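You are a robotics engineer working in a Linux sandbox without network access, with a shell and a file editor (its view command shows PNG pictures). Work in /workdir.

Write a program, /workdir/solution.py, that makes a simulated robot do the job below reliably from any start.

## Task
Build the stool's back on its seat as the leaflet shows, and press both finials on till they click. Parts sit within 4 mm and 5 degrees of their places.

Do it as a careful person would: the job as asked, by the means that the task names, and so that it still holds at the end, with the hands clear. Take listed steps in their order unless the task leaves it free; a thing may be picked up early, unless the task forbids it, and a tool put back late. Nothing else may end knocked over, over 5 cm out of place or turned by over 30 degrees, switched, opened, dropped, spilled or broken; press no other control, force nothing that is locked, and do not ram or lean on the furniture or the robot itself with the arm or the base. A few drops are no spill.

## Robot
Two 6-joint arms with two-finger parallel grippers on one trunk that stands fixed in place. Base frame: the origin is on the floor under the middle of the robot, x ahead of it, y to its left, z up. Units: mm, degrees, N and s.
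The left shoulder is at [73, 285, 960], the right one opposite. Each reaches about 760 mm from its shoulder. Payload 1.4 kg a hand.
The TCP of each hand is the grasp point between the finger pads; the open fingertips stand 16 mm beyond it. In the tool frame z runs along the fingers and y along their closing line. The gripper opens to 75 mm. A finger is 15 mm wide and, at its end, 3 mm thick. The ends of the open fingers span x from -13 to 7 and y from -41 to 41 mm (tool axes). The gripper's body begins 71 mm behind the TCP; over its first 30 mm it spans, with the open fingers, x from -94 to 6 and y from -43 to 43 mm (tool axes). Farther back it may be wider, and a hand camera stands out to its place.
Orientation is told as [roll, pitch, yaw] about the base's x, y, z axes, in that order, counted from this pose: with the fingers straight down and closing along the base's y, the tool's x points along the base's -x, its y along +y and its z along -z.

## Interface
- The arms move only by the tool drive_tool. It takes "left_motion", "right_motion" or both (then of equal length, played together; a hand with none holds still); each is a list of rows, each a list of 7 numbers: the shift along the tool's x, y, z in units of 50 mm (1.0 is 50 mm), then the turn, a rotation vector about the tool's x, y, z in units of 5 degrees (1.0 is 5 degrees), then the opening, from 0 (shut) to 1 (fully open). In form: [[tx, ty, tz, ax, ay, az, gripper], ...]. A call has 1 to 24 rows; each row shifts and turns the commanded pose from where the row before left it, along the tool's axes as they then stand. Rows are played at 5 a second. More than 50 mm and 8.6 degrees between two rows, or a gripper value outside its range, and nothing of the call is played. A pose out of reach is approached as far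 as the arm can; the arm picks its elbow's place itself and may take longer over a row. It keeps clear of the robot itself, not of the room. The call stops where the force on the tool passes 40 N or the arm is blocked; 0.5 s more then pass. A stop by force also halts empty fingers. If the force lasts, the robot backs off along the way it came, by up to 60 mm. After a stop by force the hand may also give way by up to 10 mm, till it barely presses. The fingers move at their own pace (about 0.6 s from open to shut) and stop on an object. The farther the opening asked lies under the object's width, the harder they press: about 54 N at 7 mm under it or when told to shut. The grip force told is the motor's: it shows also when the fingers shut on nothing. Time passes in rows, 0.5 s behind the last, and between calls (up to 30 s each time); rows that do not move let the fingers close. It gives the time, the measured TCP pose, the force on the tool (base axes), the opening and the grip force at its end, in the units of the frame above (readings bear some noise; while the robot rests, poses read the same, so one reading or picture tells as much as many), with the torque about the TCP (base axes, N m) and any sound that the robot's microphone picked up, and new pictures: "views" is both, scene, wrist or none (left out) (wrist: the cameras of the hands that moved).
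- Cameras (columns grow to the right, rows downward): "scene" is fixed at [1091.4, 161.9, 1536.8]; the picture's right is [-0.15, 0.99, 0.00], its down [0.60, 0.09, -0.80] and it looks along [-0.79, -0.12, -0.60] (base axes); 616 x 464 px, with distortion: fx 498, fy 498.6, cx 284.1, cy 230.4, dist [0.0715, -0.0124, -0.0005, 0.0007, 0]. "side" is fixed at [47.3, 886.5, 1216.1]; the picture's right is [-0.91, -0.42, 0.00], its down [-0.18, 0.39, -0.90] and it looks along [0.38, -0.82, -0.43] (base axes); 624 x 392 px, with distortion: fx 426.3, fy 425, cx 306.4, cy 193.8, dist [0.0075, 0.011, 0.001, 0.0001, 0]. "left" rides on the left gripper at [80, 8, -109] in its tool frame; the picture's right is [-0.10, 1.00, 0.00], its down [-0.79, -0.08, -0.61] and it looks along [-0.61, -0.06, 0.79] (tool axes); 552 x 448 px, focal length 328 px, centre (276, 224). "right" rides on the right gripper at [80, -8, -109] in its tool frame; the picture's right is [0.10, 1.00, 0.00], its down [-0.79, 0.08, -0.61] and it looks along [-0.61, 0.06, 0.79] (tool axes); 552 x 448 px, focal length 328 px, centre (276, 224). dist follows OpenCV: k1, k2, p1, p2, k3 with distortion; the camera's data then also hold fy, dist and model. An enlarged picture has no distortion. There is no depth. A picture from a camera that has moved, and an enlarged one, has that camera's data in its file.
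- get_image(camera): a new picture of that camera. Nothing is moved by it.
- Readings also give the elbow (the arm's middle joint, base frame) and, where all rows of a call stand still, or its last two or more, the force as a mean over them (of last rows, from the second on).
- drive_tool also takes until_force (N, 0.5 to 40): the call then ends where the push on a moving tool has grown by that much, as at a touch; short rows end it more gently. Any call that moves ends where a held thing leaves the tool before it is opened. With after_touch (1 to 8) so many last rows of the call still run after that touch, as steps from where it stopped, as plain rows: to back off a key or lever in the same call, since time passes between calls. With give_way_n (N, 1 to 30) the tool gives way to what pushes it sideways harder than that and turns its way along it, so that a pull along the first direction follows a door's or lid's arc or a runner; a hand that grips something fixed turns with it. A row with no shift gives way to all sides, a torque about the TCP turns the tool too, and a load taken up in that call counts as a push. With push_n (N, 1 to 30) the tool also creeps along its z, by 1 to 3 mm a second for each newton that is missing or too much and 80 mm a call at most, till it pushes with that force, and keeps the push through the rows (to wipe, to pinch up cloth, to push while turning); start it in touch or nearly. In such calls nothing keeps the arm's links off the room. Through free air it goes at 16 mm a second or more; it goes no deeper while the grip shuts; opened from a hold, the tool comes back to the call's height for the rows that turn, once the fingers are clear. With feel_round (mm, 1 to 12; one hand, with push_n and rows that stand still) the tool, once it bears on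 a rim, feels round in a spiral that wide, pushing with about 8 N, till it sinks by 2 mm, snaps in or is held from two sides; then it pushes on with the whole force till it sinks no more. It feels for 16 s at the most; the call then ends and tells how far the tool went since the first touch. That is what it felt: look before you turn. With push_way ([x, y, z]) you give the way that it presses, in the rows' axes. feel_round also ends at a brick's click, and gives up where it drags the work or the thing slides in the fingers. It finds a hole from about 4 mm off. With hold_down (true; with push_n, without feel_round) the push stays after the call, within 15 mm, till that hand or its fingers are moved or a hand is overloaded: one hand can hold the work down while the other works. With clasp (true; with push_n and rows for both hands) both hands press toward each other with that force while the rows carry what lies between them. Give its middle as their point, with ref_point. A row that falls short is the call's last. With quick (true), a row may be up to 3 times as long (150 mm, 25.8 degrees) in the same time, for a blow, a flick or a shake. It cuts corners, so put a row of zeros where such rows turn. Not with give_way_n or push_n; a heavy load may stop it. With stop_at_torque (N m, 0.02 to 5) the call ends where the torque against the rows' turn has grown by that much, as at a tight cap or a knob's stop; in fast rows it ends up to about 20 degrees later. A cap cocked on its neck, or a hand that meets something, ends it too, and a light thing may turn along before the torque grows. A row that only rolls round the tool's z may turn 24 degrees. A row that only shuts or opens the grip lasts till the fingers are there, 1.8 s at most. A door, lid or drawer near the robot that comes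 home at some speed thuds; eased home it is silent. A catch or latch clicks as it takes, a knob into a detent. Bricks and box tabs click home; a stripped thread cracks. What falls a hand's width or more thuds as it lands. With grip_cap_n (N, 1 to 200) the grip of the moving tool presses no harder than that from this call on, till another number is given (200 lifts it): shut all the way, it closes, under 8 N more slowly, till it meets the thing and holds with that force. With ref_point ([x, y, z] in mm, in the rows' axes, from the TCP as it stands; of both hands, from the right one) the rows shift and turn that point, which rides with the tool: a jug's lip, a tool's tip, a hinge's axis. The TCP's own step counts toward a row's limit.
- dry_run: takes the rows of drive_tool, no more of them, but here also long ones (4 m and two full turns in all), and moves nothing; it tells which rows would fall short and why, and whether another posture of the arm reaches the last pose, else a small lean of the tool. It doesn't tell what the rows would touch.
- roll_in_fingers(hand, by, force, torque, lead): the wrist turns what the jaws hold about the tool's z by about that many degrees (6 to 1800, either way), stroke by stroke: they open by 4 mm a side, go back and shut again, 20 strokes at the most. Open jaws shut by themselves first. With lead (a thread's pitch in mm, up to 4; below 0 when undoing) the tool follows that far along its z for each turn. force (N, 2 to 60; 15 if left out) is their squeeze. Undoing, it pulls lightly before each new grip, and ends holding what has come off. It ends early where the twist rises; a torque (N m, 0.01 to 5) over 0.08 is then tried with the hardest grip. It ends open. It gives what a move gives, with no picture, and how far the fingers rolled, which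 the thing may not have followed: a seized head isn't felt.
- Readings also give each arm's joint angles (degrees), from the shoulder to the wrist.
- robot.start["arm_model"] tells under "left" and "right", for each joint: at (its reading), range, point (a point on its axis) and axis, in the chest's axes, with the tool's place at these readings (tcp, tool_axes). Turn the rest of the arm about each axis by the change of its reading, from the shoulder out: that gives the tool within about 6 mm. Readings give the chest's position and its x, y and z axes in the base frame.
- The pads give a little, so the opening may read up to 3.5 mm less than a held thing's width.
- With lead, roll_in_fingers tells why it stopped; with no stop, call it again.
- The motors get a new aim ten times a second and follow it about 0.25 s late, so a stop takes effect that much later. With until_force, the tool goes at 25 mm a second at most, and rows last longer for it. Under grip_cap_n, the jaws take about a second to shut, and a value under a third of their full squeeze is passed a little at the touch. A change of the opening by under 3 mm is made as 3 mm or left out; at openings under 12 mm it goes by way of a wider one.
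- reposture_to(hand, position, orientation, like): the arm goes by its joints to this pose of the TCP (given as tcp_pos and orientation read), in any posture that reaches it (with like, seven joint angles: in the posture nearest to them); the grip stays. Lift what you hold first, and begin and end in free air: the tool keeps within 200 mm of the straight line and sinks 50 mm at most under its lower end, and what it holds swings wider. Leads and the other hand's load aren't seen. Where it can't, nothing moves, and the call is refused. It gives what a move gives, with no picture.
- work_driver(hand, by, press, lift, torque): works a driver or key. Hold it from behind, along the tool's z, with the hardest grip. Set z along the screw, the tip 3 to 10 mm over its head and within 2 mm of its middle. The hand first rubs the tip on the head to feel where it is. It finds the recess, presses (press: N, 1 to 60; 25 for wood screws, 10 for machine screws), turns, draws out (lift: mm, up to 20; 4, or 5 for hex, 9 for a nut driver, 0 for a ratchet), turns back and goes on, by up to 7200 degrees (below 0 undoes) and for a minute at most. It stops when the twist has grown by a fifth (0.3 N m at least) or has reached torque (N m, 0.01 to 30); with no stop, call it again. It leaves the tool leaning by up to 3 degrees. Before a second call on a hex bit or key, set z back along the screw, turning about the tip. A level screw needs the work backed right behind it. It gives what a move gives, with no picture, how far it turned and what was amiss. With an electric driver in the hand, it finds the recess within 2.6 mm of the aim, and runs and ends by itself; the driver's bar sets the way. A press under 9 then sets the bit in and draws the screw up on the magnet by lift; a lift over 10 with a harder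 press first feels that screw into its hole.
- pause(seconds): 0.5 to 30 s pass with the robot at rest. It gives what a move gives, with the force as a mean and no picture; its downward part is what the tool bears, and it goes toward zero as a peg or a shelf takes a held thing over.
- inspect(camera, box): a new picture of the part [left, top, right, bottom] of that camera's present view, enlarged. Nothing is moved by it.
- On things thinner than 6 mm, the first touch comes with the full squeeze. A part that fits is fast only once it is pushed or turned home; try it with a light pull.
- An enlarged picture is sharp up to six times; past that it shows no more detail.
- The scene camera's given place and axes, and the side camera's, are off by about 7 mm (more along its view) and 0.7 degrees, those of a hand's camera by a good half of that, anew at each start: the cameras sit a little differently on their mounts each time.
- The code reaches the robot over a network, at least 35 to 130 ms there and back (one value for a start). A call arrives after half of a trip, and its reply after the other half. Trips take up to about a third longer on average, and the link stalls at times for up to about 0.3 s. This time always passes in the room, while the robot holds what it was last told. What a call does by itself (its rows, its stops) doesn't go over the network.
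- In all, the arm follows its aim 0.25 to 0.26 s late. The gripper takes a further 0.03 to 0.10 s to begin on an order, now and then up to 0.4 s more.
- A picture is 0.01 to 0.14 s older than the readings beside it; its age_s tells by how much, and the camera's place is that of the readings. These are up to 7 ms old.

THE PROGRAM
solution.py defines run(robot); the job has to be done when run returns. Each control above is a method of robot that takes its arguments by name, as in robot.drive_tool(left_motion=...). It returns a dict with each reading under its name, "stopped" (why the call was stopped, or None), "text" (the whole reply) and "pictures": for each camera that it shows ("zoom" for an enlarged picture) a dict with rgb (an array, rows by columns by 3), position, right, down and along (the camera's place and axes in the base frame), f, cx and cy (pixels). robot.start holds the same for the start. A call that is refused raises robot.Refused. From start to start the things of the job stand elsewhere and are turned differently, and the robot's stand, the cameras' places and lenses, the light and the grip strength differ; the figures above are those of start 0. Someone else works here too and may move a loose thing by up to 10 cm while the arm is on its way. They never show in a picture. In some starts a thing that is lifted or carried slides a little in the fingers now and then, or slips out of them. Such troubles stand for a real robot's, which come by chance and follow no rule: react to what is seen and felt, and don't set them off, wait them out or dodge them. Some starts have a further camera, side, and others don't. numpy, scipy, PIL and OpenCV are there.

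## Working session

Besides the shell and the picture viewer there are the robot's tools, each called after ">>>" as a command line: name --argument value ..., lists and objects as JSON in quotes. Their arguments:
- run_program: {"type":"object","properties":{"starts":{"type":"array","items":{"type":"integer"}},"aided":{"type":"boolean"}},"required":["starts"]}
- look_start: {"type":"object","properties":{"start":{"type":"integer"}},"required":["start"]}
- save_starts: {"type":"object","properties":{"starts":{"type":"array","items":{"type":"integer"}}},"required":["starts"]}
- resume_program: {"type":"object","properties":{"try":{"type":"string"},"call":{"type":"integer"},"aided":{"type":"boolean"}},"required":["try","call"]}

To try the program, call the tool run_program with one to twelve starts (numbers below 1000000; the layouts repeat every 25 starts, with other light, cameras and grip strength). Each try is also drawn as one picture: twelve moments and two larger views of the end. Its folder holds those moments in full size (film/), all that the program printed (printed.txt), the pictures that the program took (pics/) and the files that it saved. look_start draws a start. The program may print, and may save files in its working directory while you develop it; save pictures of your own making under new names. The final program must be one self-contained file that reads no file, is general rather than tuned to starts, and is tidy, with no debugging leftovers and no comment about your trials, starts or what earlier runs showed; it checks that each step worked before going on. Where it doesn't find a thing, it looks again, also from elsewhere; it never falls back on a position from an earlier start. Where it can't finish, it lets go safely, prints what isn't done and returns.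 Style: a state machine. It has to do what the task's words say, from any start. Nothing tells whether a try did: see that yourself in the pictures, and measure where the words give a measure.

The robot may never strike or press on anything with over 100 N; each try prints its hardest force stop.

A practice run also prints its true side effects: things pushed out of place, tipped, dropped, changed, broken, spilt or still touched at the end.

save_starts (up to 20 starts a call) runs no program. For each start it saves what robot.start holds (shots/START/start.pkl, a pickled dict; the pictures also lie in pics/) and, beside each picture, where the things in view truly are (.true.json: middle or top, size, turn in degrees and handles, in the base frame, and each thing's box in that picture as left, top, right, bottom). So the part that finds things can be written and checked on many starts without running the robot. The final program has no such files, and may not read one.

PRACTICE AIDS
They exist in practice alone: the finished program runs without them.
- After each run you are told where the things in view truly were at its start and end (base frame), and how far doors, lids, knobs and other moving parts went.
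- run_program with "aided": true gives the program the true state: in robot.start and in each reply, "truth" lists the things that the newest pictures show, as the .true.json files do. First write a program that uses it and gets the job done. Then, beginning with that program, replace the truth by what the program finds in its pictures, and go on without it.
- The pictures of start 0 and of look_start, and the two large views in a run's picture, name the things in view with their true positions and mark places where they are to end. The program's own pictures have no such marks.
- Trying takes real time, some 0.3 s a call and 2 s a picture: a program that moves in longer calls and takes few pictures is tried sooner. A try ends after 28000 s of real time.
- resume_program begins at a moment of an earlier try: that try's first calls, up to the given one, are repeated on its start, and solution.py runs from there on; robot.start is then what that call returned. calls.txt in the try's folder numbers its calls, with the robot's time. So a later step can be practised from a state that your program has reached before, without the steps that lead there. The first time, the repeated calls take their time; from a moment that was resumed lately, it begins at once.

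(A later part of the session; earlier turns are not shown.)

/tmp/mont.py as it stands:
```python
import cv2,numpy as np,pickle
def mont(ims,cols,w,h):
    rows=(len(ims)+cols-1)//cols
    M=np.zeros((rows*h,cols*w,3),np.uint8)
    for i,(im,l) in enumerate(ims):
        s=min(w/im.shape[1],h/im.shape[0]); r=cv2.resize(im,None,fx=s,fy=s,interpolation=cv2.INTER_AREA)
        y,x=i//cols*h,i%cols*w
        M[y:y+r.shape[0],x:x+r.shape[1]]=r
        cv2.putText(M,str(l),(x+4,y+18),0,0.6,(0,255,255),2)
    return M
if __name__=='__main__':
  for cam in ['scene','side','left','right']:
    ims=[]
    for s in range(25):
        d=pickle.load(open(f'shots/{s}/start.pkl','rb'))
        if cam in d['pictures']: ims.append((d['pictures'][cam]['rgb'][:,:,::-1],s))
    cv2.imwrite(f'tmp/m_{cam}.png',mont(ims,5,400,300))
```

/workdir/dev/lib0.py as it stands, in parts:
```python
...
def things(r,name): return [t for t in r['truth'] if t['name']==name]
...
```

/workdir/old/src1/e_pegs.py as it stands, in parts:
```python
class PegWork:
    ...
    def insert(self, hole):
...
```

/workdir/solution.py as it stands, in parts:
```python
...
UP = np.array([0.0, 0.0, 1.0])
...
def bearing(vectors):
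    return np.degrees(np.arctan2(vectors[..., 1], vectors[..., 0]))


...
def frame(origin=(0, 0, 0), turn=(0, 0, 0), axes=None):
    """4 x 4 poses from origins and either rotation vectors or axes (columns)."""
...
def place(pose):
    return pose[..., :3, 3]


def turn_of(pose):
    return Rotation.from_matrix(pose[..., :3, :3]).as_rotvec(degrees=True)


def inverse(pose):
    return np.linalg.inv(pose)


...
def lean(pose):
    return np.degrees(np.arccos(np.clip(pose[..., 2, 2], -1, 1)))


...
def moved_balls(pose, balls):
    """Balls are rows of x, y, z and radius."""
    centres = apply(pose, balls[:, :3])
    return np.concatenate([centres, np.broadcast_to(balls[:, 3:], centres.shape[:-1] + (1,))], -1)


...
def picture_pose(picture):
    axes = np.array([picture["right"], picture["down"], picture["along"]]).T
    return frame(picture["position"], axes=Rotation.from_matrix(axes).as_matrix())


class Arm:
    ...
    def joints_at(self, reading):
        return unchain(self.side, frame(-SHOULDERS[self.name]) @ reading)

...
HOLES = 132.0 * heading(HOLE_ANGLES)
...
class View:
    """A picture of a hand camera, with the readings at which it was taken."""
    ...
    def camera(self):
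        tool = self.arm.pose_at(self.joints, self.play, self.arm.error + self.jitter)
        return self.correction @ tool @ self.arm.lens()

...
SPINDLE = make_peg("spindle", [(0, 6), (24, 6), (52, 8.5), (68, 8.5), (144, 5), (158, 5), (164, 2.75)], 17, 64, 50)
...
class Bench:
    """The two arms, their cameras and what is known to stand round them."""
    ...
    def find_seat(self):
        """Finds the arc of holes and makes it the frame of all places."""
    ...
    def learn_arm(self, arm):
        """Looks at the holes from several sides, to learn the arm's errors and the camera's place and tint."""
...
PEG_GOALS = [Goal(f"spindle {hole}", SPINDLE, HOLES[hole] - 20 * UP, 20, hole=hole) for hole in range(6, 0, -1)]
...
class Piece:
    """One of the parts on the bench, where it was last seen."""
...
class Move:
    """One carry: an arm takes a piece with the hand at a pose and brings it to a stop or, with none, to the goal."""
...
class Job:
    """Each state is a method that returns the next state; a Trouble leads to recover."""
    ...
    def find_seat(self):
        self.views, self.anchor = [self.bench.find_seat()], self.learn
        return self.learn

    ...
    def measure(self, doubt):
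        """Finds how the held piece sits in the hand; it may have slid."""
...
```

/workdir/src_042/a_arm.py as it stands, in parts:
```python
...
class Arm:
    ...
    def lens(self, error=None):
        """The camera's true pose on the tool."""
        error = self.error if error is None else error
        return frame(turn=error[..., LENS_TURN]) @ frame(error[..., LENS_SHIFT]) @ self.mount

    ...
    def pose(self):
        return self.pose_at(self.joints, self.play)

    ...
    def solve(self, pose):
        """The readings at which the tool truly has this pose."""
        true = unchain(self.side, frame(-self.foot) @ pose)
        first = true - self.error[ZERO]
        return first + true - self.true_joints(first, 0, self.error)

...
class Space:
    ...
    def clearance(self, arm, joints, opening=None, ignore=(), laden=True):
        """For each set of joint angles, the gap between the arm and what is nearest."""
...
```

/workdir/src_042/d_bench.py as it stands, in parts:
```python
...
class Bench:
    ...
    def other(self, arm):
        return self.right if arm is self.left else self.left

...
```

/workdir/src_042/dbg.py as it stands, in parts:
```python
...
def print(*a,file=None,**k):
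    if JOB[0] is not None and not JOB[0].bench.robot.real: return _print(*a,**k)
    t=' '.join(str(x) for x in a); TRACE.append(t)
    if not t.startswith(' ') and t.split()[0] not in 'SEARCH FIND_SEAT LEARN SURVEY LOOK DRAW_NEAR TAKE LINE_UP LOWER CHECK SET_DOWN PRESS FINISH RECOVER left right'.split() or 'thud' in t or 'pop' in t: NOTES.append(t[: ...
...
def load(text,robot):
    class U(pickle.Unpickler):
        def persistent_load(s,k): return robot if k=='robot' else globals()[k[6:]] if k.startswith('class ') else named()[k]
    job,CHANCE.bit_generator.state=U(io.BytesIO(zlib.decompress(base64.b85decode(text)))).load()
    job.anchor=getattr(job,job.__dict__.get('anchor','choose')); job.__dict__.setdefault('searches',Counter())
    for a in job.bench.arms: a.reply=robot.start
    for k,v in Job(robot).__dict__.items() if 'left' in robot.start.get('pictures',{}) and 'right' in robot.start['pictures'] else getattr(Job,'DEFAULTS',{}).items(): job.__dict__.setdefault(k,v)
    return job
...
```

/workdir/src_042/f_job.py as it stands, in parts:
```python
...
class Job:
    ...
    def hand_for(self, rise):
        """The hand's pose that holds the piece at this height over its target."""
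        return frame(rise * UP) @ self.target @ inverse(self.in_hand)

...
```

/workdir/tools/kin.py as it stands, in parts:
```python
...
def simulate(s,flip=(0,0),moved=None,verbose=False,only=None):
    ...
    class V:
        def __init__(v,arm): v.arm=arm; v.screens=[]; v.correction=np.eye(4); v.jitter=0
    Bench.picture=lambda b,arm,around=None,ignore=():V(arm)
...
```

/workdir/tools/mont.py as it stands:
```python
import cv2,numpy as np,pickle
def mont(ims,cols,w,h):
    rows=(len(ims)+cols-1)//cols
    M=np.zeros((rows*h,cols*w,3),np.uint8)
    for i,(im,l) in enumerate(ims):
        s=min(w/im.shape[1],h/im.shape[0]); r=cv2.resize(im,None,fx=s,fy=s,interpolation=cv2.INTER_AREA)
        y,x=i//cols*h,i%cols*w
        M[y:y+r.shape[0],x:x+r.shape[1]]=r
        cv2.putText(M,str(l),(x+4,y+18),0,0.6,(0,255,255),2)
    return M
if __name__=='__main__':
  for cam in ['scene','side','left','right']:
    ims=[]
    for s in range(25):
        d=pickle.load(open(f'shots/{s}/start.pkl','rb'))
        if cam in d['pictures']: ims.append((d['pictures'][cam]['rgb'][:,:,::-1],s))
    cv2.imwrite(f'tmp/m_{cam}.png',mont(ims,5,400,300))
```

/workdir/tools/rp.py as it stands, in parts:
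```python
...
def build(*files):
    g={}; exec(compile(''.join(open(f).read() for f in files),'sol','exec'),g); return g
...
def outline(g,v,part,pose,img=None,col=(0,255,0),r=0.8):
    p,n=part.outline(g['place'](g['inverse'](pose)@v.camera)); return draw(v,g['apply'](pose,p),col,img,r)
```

View /workdir/tmp/711.png

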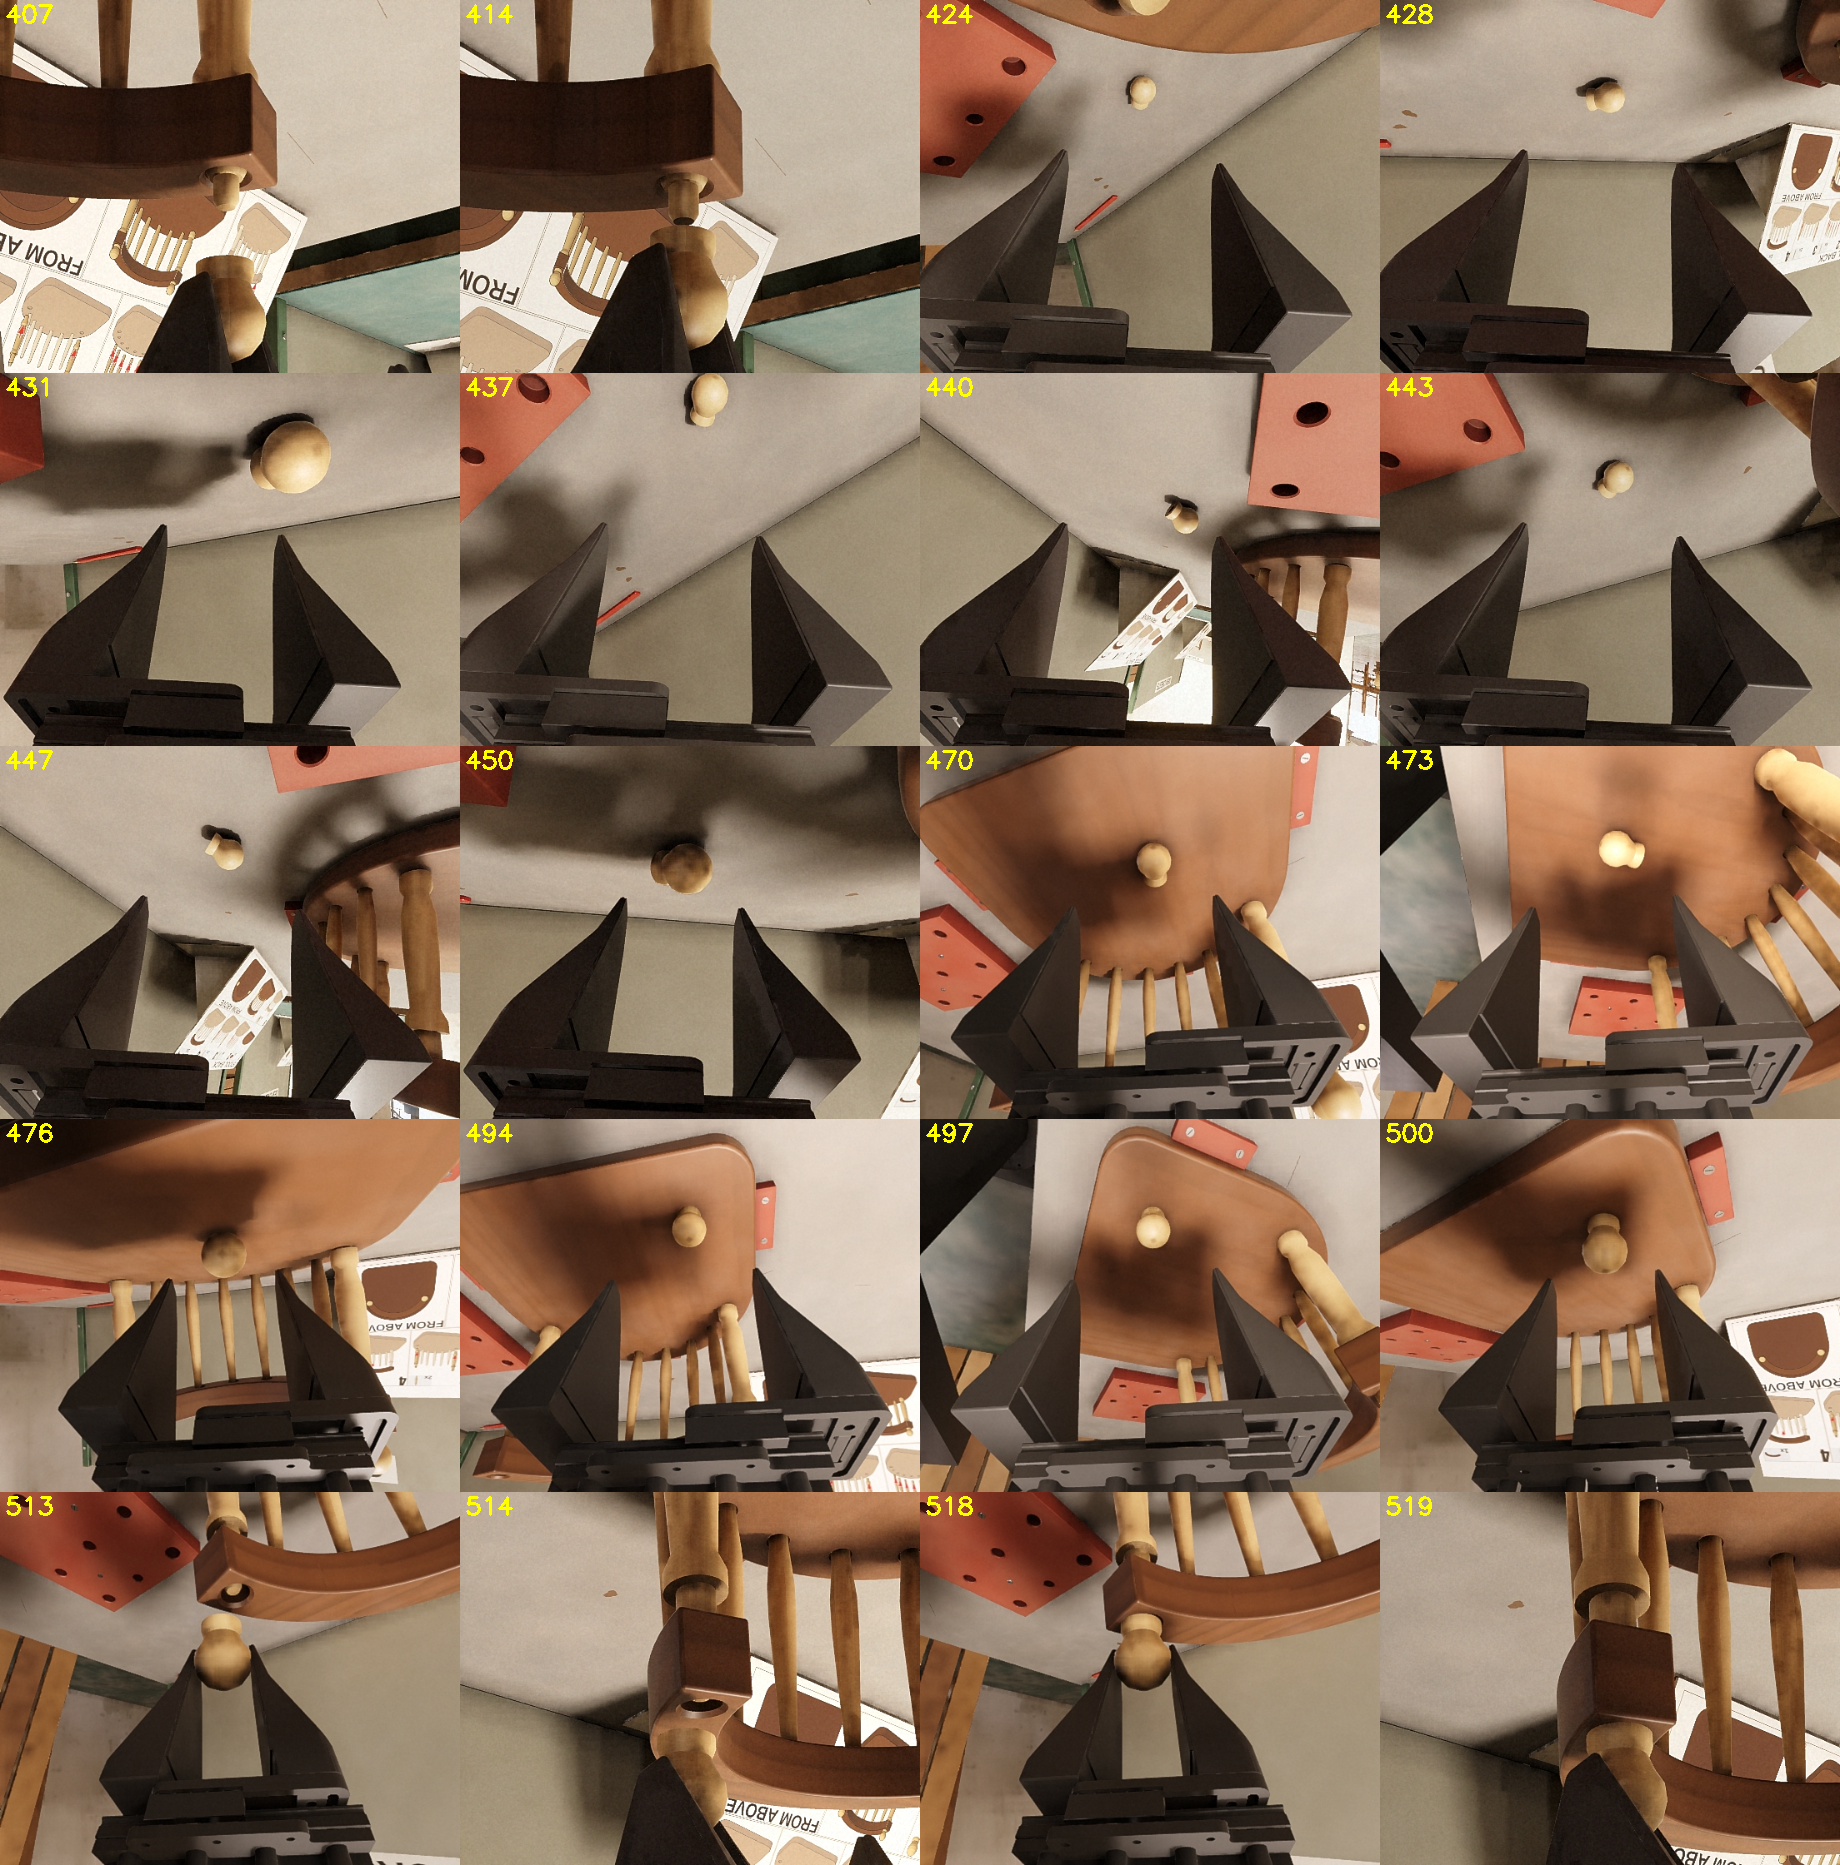

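```bash
cd /workdir; sed -i 's/v.jitter=0/v.jitter=0; v.camera=arm.pose@arm.lens()/' tools/kin.py; cat > tmp/k2.py <<'E'
import sys; sys.path.insert(0,'tools')
import kin, numpy as np
from rp import build
import rp
ob=rp.build
def b(*a):
    g=ob(*a); J=g['Job']; m=J.measure; po=J.post_observer
    def me(j,d):
        a=j.move.arm; q=a.solve(j.hand_for(0))
        if d>1:
            o=j.bench.other(a); mid=g['place'](j.target)
            print('   room %.0f gap %.0f'%(g['room'](q),j.space.clearance(a,q,ignore=['left','right'],laden=False)),q.round(),'behind %.0f obs %.0f'%(g['bearing'](g['place'](a.pose@a.lens())-mid),g['bearing'](g['place'](o.pose@o.lens())-mid)))
            if j.move.goal.name=='spindle 1': raise SystemExit
        return m(j,d)
    J.measure=me; return g
kin.build=b
kin.simulate(int(sys.argv[1]),verbose=True)
E
(OMP_NUM_THREADS=1 timeout 60 python tmp/k2.py 4 > tmp/k4.txt 2>&1 &); OMP_NUM_THREADS=1 timeout 60 python tmp/k2.py 10 2>&1 | cut -c1-150; cat tmp/k4.txt | cut -c1-150; grep -h "^TAKE.*left spindle" runs/0[34]*/trace.txt | sed 's/.*-> //' | cut -c1-9 | sort | uniq -c; grep -l "turned in the" runs/0[34]*/trace.txt
```

```text
right spindle no. 3 [ -18. -250.   61.] cost 5 tilt 54 head 15 spindle 6
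   room 47 gap 25 [43. 62. 64.  0. 88. -1.] behind -132 obs 153
right spindle no. 5 [  52. -390.   61.] cost 7 tilt 58 head 0 spindle 5
   room 52 gap 15 [37. 61. 69. -7. 77. -9.] behind -124 obs 161
right spindle no. 6 [ -18. -320.   61.] cost 6 tilt 50 head 7 spindle 4
   room 34 gap 19 [ 30.  67.  51.  19.  62. -26.] behind -109 obs 176
right spindle no. 8 [  52. -320.   61.] cost 6 tilt 54 head 7 spindle 3
   room 61 gap 18 [ 28.  55.  78.  -4.  70. -15.] behind -124 obs 161
right spindle no. 7 [  52. -250.   61.] cost 5 tilt 54 head 15 spindle 2
   room 71 gap 19 [ 28.  47.  94. -14.  82.  -6.] behind -139 obs 146
right spindle no. 4 [ 122. -320.   61.] cost 5 tilt 54 head 0 spindle 1
   room 67 gap 20 [ 27.  40. 108. -21.  88.  -2.] behind -147 obs 138
left spindle no. 3 [ -18. -250.   61.] cost 6 tilt 54 head -52 spindle 6
   room 52 gap 27 [ 11.  32. 123. -28.  87.  -2.] behind 162 obs -123
right spindle no. 5 [  52. -390.   61.] cost 7 tilt 58 head 0 spindle 5
   room 34 gap 16 [41. 70. 51.  2. 80. -6.] behind -124 obs 161
right spindle no. 6 [ -18. -320.   61.] cost 6 tilt 54 head 22 spindle 4
   room 23 gap 18 [ 34.  73.  40.  18.  63. -21.] behind -109 obs 176
right spindle no. 8 [  52. -320.   61.] cost 6 tilt 54 head 7 spindle 3
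   room 50 gap 18 [ 33.  60.  67.   1.  74. -12.] behind -124 obs 161
right spindle no. 7 [  52. -250.   61.] cost 6 tilt 54 head 15 spindle 2
   room 67 gap 19 [ 33.  51.  85. -10.  86.  -3.] behind -139 obs 146
right spindle no. 4 [ 122. -320.   61.] cost 6 tilt 54 head 7 spindle 1
   room 70 gap 20 [ 33.  44. 100. -18.  92.   2.] behind -147 obs 138
     32 spindle 6
runs/039_start506/trace.txt
```

```bash
cd /workdir; ls runs/042_start710/pics | sed 's/.json//;s/.png//' | uniq | awk -F_ '$1<112' | tr '\n' ' '; echo; cat runs/042_start710/pics/209_right.json | tr -d ' \n' | cut -c1-600; echo; cat runs/042_start710/pics/210_zoom.json | tr -d ' \n' | cut -c1-600; echo; cat runs/042_start710/pics/183_right.json | tr -d ' \n' | cut -c1-300; echo;  cat runs/042_start710/pics/155_right.json | tr -d ' \n' | cut -c1-300; echo; cat tools/rp.py | cut -c1-220 | head -40
```

```text
000_left 000_right 000_scene 000_side 003_left 009_left 013_left 017_left 021_left 024_left 028_left 035_right 038_right 042_right 046_right 050_right 053_right 057_left 061_right 065_right 068_right 072_right 076_right 080_right 086_left 090_left 093_left 097_left 100_right 104_right 107_right 111_right 
{"position":[518.0,-82.2,863.3],"right":[-0.8831,0.4433,-0.1533],"down":[-0.1612,0.0199,0.9868],"along":[0.4406,0.8961,0.0538],"f":328.5,"cx":276.0,"cy":224.0,"age_s":0.111}

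{"position":[318.6,71.2,902.2],"right":[0.1299,0.9912,-0.0262],"down":[0.1621,0.0049,0.9868],"along":[0.9782,-0.1324,-0.1601],"f":503.8,"cx":289.8,"cy":219.4,"age_s":0.096}

{"position":[554.8,-48.4,873.1],"right":[-0.9685,0.1905,-0.1602],"down":[-0.1524,0.055,0.9868],"along":[0.1968,0.9801,-0.0242],"f":328.5,"cx":276.0,"cy":224.0,"age_s":0.095}

{"position":[485.1,15.3,856.3],"right":[-0.8217,0.552,-0.1419],"down":[-0.1963,-0.0404,0.9798],"along":[0.5351,0.8329,0.1415],"f":328.5,"cx":276.0,"cy":224.0,"age_s":0.094}

import sys,time
sys.path.insert(0,'/workdir/tools')
from replay import *
from mont import mont
def build(*files):
    g={}; exec(compile(''.join(open(f).read() for f in files),'sol','exec'),g); return g
def draw(v,pts=None,col=(0,255,0),img=None,r=1):
    im=np.ascontiguousarray(v.rgb[:,:,::-1]).copy() if img is None else img
    if pts is not None and len(pts):
        for u in v.pixels(np.asarray(pts).reshape(-1,3)):
            if np.isfinite(u).all() and abs(u).max()<5000: cv2.circle(im,tuple((u*16).astype(int).tolist()),int(16*r),col,1,cv2.LINE_AA,4)
    return im
def side_on(v,P,z0,z1,half=22,k=6,axis=(0,0,1)):
    P=np.array(P,float); a=np.array(axis,float); e=np.cross(a,v.camera[:3,3]-P); e/=np.linalg.norm(e)
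    z,s=np.meshgrid(np.arange(z1,z0,-1/k),np.arange(-half,half,1/k),indexing='ij')
    im=np.ascontiguousarray(v.sample(v.rgb,v.pixels(P+z[...,None]*a+s[...,None]*e))[:,:,::-1])
    for zz in range(int(np.ceil(z0/10)*10),int(z1),10):
        y=min(int((z1-zz)*k),len(im)-1); im[y,::4]=(0,255,0); cv2.putText(im,str(zz),(0,y-2),0,.4,(0,255,255),1)
    for ss in range(-20,21,5): im[::4,min(int((ss+half)*k),im.shape[1]-1)]=(255,0,0) if ss else (0,0,255)
    return im
def outline(g,v,part,pose,img=None,col=(0,255,0),r=0.8):
    p,n=part.outline(g['place'](g['inverse'](pose)@v.camera)); return draw(v,g['apply'](pose,p),col,img,r)
```

```bash
cd /workdir; cat > tmp/r7.py <<'E'
import sys,pickle,glob,json; sys.path.insert(0,'tools')
from rp import *
g=build('/workdir/runs/042_start710/solution.py'); globals().update({k:v for k,v in g.items() if k!='run'})
np.set_printoptions(precision=1,suppress=True,linewidth=200)
def pic(n):
    f=glob.glob('runs/042_start710/pics/%03d_*.png'%n)[0]; d=json.load(open(f[:-3]+'json')); d['rgb']=cv2.imread(f)[:,:,::-1].copy(); return d
class R:
    start=pickle.load(open('shots/10/start.pkl','rb'))
    class Refused(Exception): pass
job=Job(R); B=job.bench; Q=[]
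def picture(b,arm,around=None,ignore=()):
    p=pic(Q.pop(0)); arm.joints=arm.joints_at(picture_pose(p)@inverse(arm.mount)); return View(arm,p,b.space,ignore)
Bench.picture=picture; Bench.go_look=lambda *a,**k:True
Q[:]=[3]; B.find_seat(); Q[:]=[9,13,17,21,24,28]; B.learn_arm(B.left); print(Q); Q[:]=[35,38,42,46,50,53]; B.learn_arm(B.right); print(Q)
for a in B.arms: print(a.name,a.error[:15],a.white*100)
del B.space.boxes['unseen left'],B.space.boxes['unseen right']
of=fit
def lf(part,views,pose,spread,about=None,rounds=20):
    r=of(part,views,pose,spread,about,rounds); print('   fit',''.join(v.arm.name[0] for v in views),place(r[0]),'moved',place(r[0])-place(pose),'lean %.1f@%d q %.2f'%(lean(r[0]),bearing(r[0][:3,2]),r[1])); last[:]=[views,r[0]]; return r
last=[]; g['fit']=lf
orr=register
def lr(v,holes=range(8),least=2):
    c=v.camera; r=orr(v,holes,least); print('   reg',v.arm.name,r,'cam moved',place(v.camera)-place(c),turn_of(v.camera@inverse(c))); return r
g['register']=lr
ot=tie_to_hole
def lt(v,h):
    c=v.correction; ot(v,h); print('   tie',v.arm.name,place(v.correction)-place(c),'cam',place(v.camera))
g['tie_to_hole']=lt
ims=[]
for k,(n,arm) in enumerate([(125,B.right),(155,B.right),(183,B.right),(209,B.right),(273,B.left),(286,B.left)]):
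    goal=PEG_GOALS[min(k,3)]
    for gg in PEG_GOALS[:min(k,3)]: job.placed[gg]=1; B.space.things[gg.name]=moved_balls(gg.pose,SPINDLE.balls)
    for a,m in ((arm,n),(B.other(arm),n+1)):
        p=pic(m); a.joints=a.joints_at(picture_pose(p)@inverse(a.mount))
    arm.opening,arm.width=0,16; B.other(arm).opening=B.other(arm).width=75
    job.piece=Piece('x',SPINDLE,np.eye(4)); job.move=Move(0,job.piece,goal,arm,None,None,None); job.target=goal.pose
    P=frame(place(arm.pose)-64*UP); print(n,goal.name,'tcp',place(arm.pose),'hole',HOLES[goal.hole],'tilt %.0f'%(180-lean(arm.pose)))
    job.in_hand=inverse(arm.pose)@P; Q[:]=[n,n+1]
    try: job.measure(2.5)
    except Trouble as t: print('TROUBLE',t)
    if k>=3: ims.append(np.hstack([cv2.resize(outline(g,v,SPINDLE,last[1]),(552,448)) for v in last[0]]))
cv2.imwrite('tmp/a.png',np.vstack(ims))
E
rm -f tmp/a.png; time OMP_NUM_THREADS=1 timeout 100 python tmp/r7.py 2>&1 | cut -c1-170
```

```text
[]
[]
left [  -0.6   -0.1    0.8   -0.9   -0.5   -3.2 -397.   246.5  194.7    6.7   -1.1   -1.9   -0.4    0.2    0.2] [112.6  99.8  87.4]
right [  -0.9   -0.6    0.4    3.5   -1.8    2.  -380.9 -353.3  184.    -5.1   -1.8   12.9   -0.4   -0.1    0.2] [110.4 100.   89.6]
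125 spindle 6 tcp [84.5 98.5 95.7] hole [86.7 99.5  0. ] tilt 54
   reg right [] cam moved [0. 0. 0.] [-0. -0.  0.]
   tie right [0. 0. 0.] cam [ 5.8  4.5 89.5]
   reg left [np.int64(4), np.int64(5), np.int64(6), np.int64(7), np.int64(2)] cam moved [1.  1.6 1.3] [-0.2  0.   0.1]
   tie left [-0.4  0.5 -1.1] cam [-157.3  219.7  136.3]
   fit r [ 85.4 101.8  33.7] moved [0.9 3.2 2. ] lean 1.4@-89 q 0.89
   fit l [87.2 98.7 27.5] moved [ 2.7  0.1 -4.2] lean 1.1@-172 q 0.86
   fit rl [ 84.6 100.5  28.3] moved [ 0.1  2.  -3.4] lean 1.5@-110 q 0.85
   fit rl [ 84.5 100.5  28.3] moved [ 0.   2.  -3.4] lean 1.5@-104 q 0.85
155 spindle 5 tcp [111.7  65.6  95. ] hole [115.   64.7   0. ] tilt 58
   reg right [] cam moved [0. 0. 0.] [-0. -0. -0.]
   tie right [0. 0. 0.] cam [ 46.3 -37.3  80.7]
   reg left [np.int64(5), np.int64(3), np.int64(4), np.int64(2)] cam moved [-0.4  0.4  0.2] [ 0.  0. -0.]
   tie left [-0.2  0.5 -0.7] cam [-146.3  151.7  131.8]
   fit r [110.8  66.   28.7] moved [-1.   0.4 -2.3] lean 0.4@-72 q 0.88
   fit l [110.5  64.2  24.5] moved [-1.2 -1.4 -6.5] lean 0.5@37 q 0.86
   fit rl [109.9  64.6  25.2] moved [-1.8 -1.1 -5.8] lean 0.2@2 q 0.88
   fit rl [110.   64.8  25. ] moved [-1.7 -0.8 -6. ] lean 0.4@-63 q 0.90
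183 spindle 4 tcp [132.4  21.2  94.3] hole [130.1  22.4   0. ] tilt 50
   reg right [np.int64(7)] cam moved [-0.7 -1.9 -3.1] [-0.2  0.2 -0. ]
   tie right [0. 0. 0.] cam [ 108.1 -101.2   93.8]
   reg left [np.int64(2), np.int64(3), np.int64(1), np.int64(4)] cam moved [ 0.5 -0.  -0.5] [-0.  0. -0.]
   tie left [-0.3 -0.  -0.7] cam [-146.8   20.7  127.9]
   fit r [132.6  24.   24.3] moved [ 0.3  2.8 -6. ] lean 1.2@-134 q 0.88
   fit l [133.7  18.   25.9] moved [ 1.3 -3.2 -4.4] lean 2.3@99 q 0.85
   fit rl [131.1  18.4  28.7] moved [-0.9 -1.8  0.6] lean 2.2@77 q 0.87
   fit rl [131.   18.1  29. ] moved [-1.  -2.1  0.8] lean 3.0@73 q 0.87
209 spindle 3 tcp [128.7 -23.4  90.4] hole [130.1 -22.4  -0. ] tilt 54
   reg right [np.int64(7)] cam moved [ 0.1 -0.2 -0.2] [-0. -0. -0.]
   tie right [0. 0. 0.] cam [  74.8 -134.4   85.1]
   reg left [np.int64(3), np.int64(2), np.int64(1)] cam moved [-0.6 -0.6 -0.4] [ 0.   0.1 -0.1]
   tie left [-0.3  0.2 -0.8] cam [-142.8   26.3  132. ]
   fit r [129.  -20.5  26.8] moved [0.3 2.9 0.4] lean 0.7@-58 q 0.89
   fit l [129.6 -24.7  27.5] moved [ 0.9 -1.3  1.1] lean 0.8@109 q 0.86
   fit rl [127.2 -24.1  29.3] moved [-1.6 -0.6  3. ] lean 1.3@26 q 0.91
   fit rl [127.2 -24.   29.2] moved [-1.6 -0.5  2.9] lean 1.1@12 q 0.91
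273 spindle 3 tcp [120.4 -18.6  93.2] hole [130.1 -22.4  -0. ] tilt 57
   reg left [] cam moved [0. 0. 0.] [ 0. -0.  0.]
   tie left [-1.1 -2.8 -1.7] cam [-21.4 -15.6  79.4]
   reg right [np.int64(7), np.int64(3), np.int64(2)] cam moved [ 2.  -1.4 -0.1] [ 0.4 -0.1  0.1]
   tie right [-0.3 -0.5 -0.8] cam [  44.4 -293.1  193.9]
   fit l [123.1 -20.6  25. ] moved [ 2.8 -2.  -4.2] lean 0.5@-149 q 0.86
   fit r [118.5 -18.1  24.3] moved [-1.9  0.5 -4.9] lean 0.6@3 q 0.72
   fit lr [117.9 -20.4  25.8] moved [-2.5 -1.8 -3.4] lean 0.8@15 q 0.82
   fit lr [131.3 -20.9  20.6] moved [11.  -2.3 -8.6] lean 1.2@-172 q 0.92
286 spindle 3 tcp [101.  -21.7  85.4] hole [130.1 -22.4  -0. ] tilt 56
   reg left [np.int64(2), np.int64(1)] cam moved [ 0.5  0.5 -0.6] [0.1 0.  0. ]
   tie left [-0.2  0.3 -0.4] cam [-39.6 -15.4  75.4]
   reg right [np.int64(2), np.int64(7), np.int64(3)] cam moved [ 0.7 -0.   0.6] [ 0.1 -0.1  0. ]
   tie right [ 0.1 -0.6 -0.8] cam [  46.5 -291.5  194.2]
   fit l [102.  -20.8  18.6] moved [ 1.   0.9 -2.8] lean 0.5@126 q 0.83
   fit r [113.5 -24.3  14.8] moved [12.5 -2.6 -6.6] lean 2.4@178 q 0.75
   fit lr [113.8 -20.7  11.8] moved [12.5  0.8 -9.4] lean 0.7@-139 q 0.77
   fit lr [113.  -20.8  12.1] moved [11.8  0.7 -9.2] lean 2.4@-8 q 0.73
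real	0m8.825s
user	0m8.268s
sys	0m0.588s
```

View /workdir/tmp/a.png

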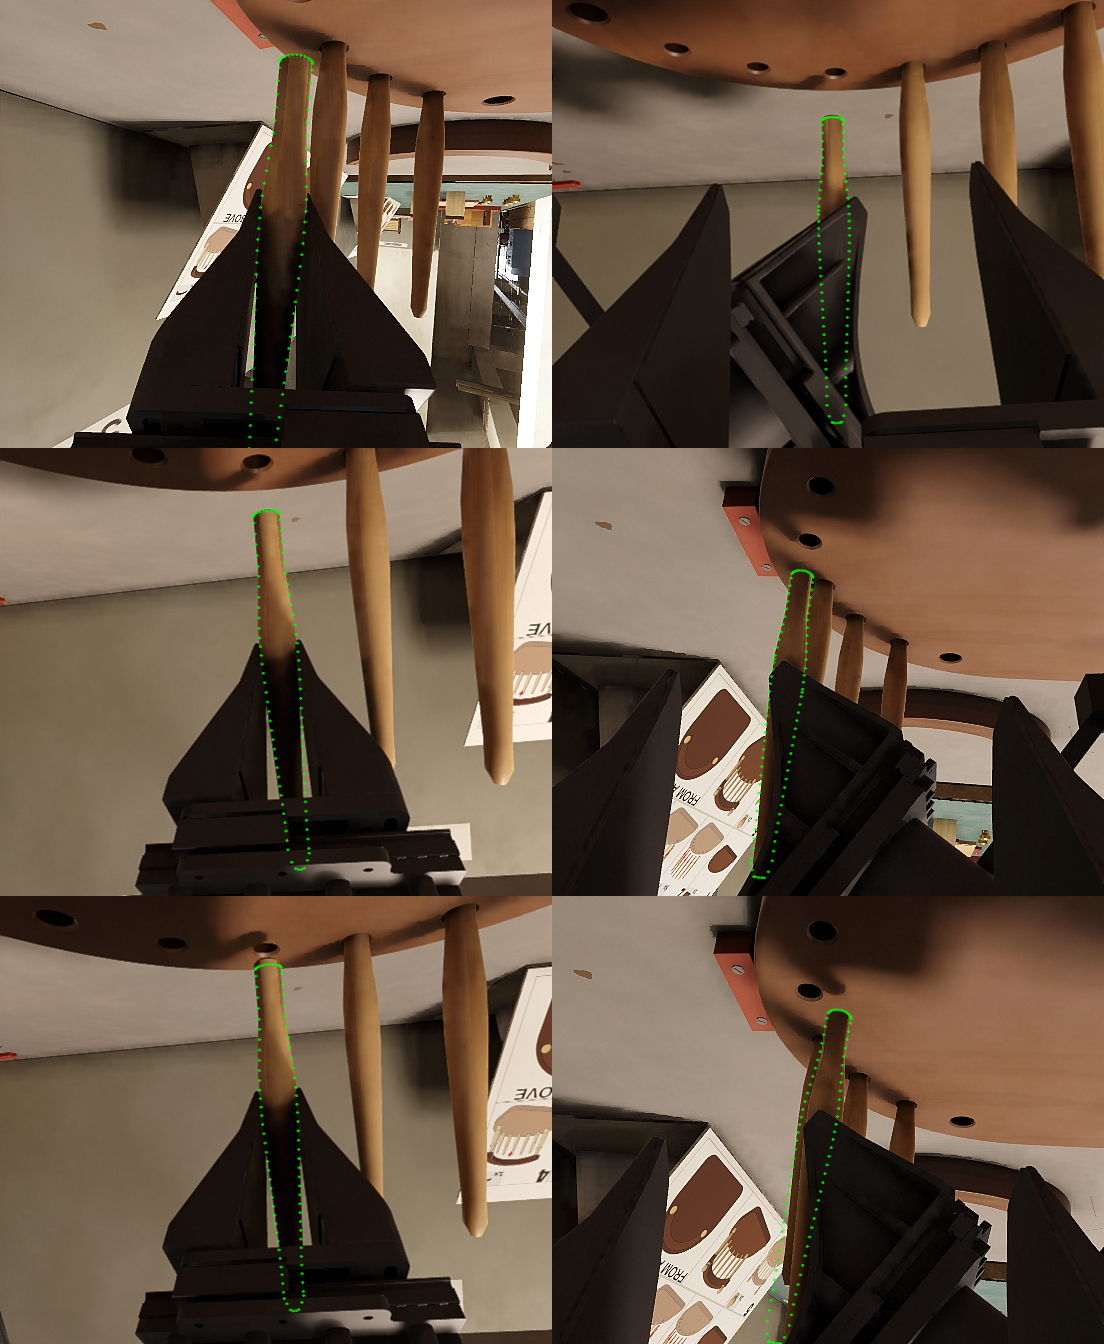

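```bash
cd /workdir && cmp solution.py tmp/final_042.py && wc -l solution.py src/*.py && grep -n "def post_observer" -A45 src/*.py
```

```text
  2094 solution.py
   586 src/a_arm.py
   273 src/b_see.py
   426 src/c_parts.py
   161 src/d_bench.py
   134 src/dbg.py
   153 src/e_plan.py
   495 src/f_job.py
  4322 total
src/f_job.py:277:    def post_observer(self):
src/f_job.py-278-        """Sets the other hand's camera where it sees the piece meet its mate from the side."""
src/f_job.py-279-        arm, goal = self.move.arm, self.move.goal
src/f_job.py-280-        observer, marks = self.bench.other(arm), apply(goal.pose, goal.marks) + goal.entry * UP
src/f_job.py-281-        middle, observer.opening = marks.mean(0), FULL_OPENING
src/f_job.py-282-        behind = bearing(place(arm.pose @ arm.lens()) - middle)
src/f_job.py-283-        azimuth = min(behind + 75, behind - 75, key=lambda side: abs(wrap(side - bearing(observer.foot - middle))))
src/f_job.py-284-        azimuth += ASIDE[self.move.failures % 3]
src/f_job.py-285-        see = (marks[:, None] + np.outer([1, 8, 20, 35], UP)).reshape(-1, 3)
src/f_job.py-286-        wishes = [(middle + 40 * heading(0), bearing(observer.foot - middle), 28, 430)] if goal is RAIL_GOAL else []
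src/f_job.py-287-        wishes += [(middle + 25 * UP, azimuth, 22, 290), (middle + 25 * UP, bearing(observer.foot - middle), 30, 330)]
src/f_job.py-288-        ahead = arm.solve(np.array([self.hand_for(0), self.hand_for(0) @ frame([0, 0, -BACK_OFF])]))
src/f_job.py-289-        arm.ahead = ahead[room(ahead) > 0]
src/f_job.py-290-        try:
src/f_job.py-291-            if not any(self.bench.go_look(observer, *wish, above=13, see=see) for wish in wishes):
src/f_job.py-292-                raise Trouble("the other camera finds no place to watch from")
src/f_job.py-293-        finally:
src/f_job.py-294-            arm.ahead = ahead[:0]
src/f_job.py-295-
src/f_job.py-296-    def both_views(self, pose):
src/f_job.py-297-        """Views of the piece near this pose by both hands, each tied to what the piece is to meet."""
src/f_job.py-298-        arm, piece, goal, ties = self.move.arm, self.piece, self.move.goal, self.move.ties
src/f_job.py-299-        marks, balls = apply(goal.pose, goal.marks) + goal.entry * UP, moved_balls(pose, piece.part.balls)
src/f_job.py-300-        around = np.vstack([marks - (60 if goal.mates else 20) * UP, balls[:, :3]])
src/f_job.py-301-        views = [self.bench.picture(arm, ignore=[piece.name]),
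src/f_job.py-302-                 self.bench.picture(self.bench.other(arm), around, ignore=[piece.name])]
src/f_job.py-303-        if goal.mates:
src/f_job.py-304-            for view in views:
src/f_job.py-305-                tie_to_mates(view, goal.mates, frame(marks.mean(0)), balls)
src/f_job.py-306-            return views
src/f_job.py-307-        for view in views:
src/f_job.py-308-            if ties:
src/f_job.py-309-                view.jitter, view.correction = ties[view.arm]
src/f_job.py-310-            else:
src/f_job.py-311-                register(view, [each.hole for each in PEG_GOALS if each not in self.placed], least=1)
src/f_job.py-312-            if self.in_hand is not None:
src/f_job.py-313-                tie_to_hole(view, goal.hole)
src/f_job.py-314-        if not ties:  # the hole may not be in the hand's own view yet
src/f_job.py-315-            tie_in_height(*views, piece.part.leading, pose)
src/f_job.py-316-        ties.update({view.arm: (view.jitter, view.correction) for view in views})
src/f_job.py-317-        return views
src/f_job.py-318-
src/f_job.py-319-    # ---- states: moving a piece
src/f_job.py-320-
src/f_job.py-321-    def draw_near(self):
src/f_job.py-322-        """Rolls a far piece toward the robot under the flat of the shut fingers, which reach farther than a grasp."""
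```

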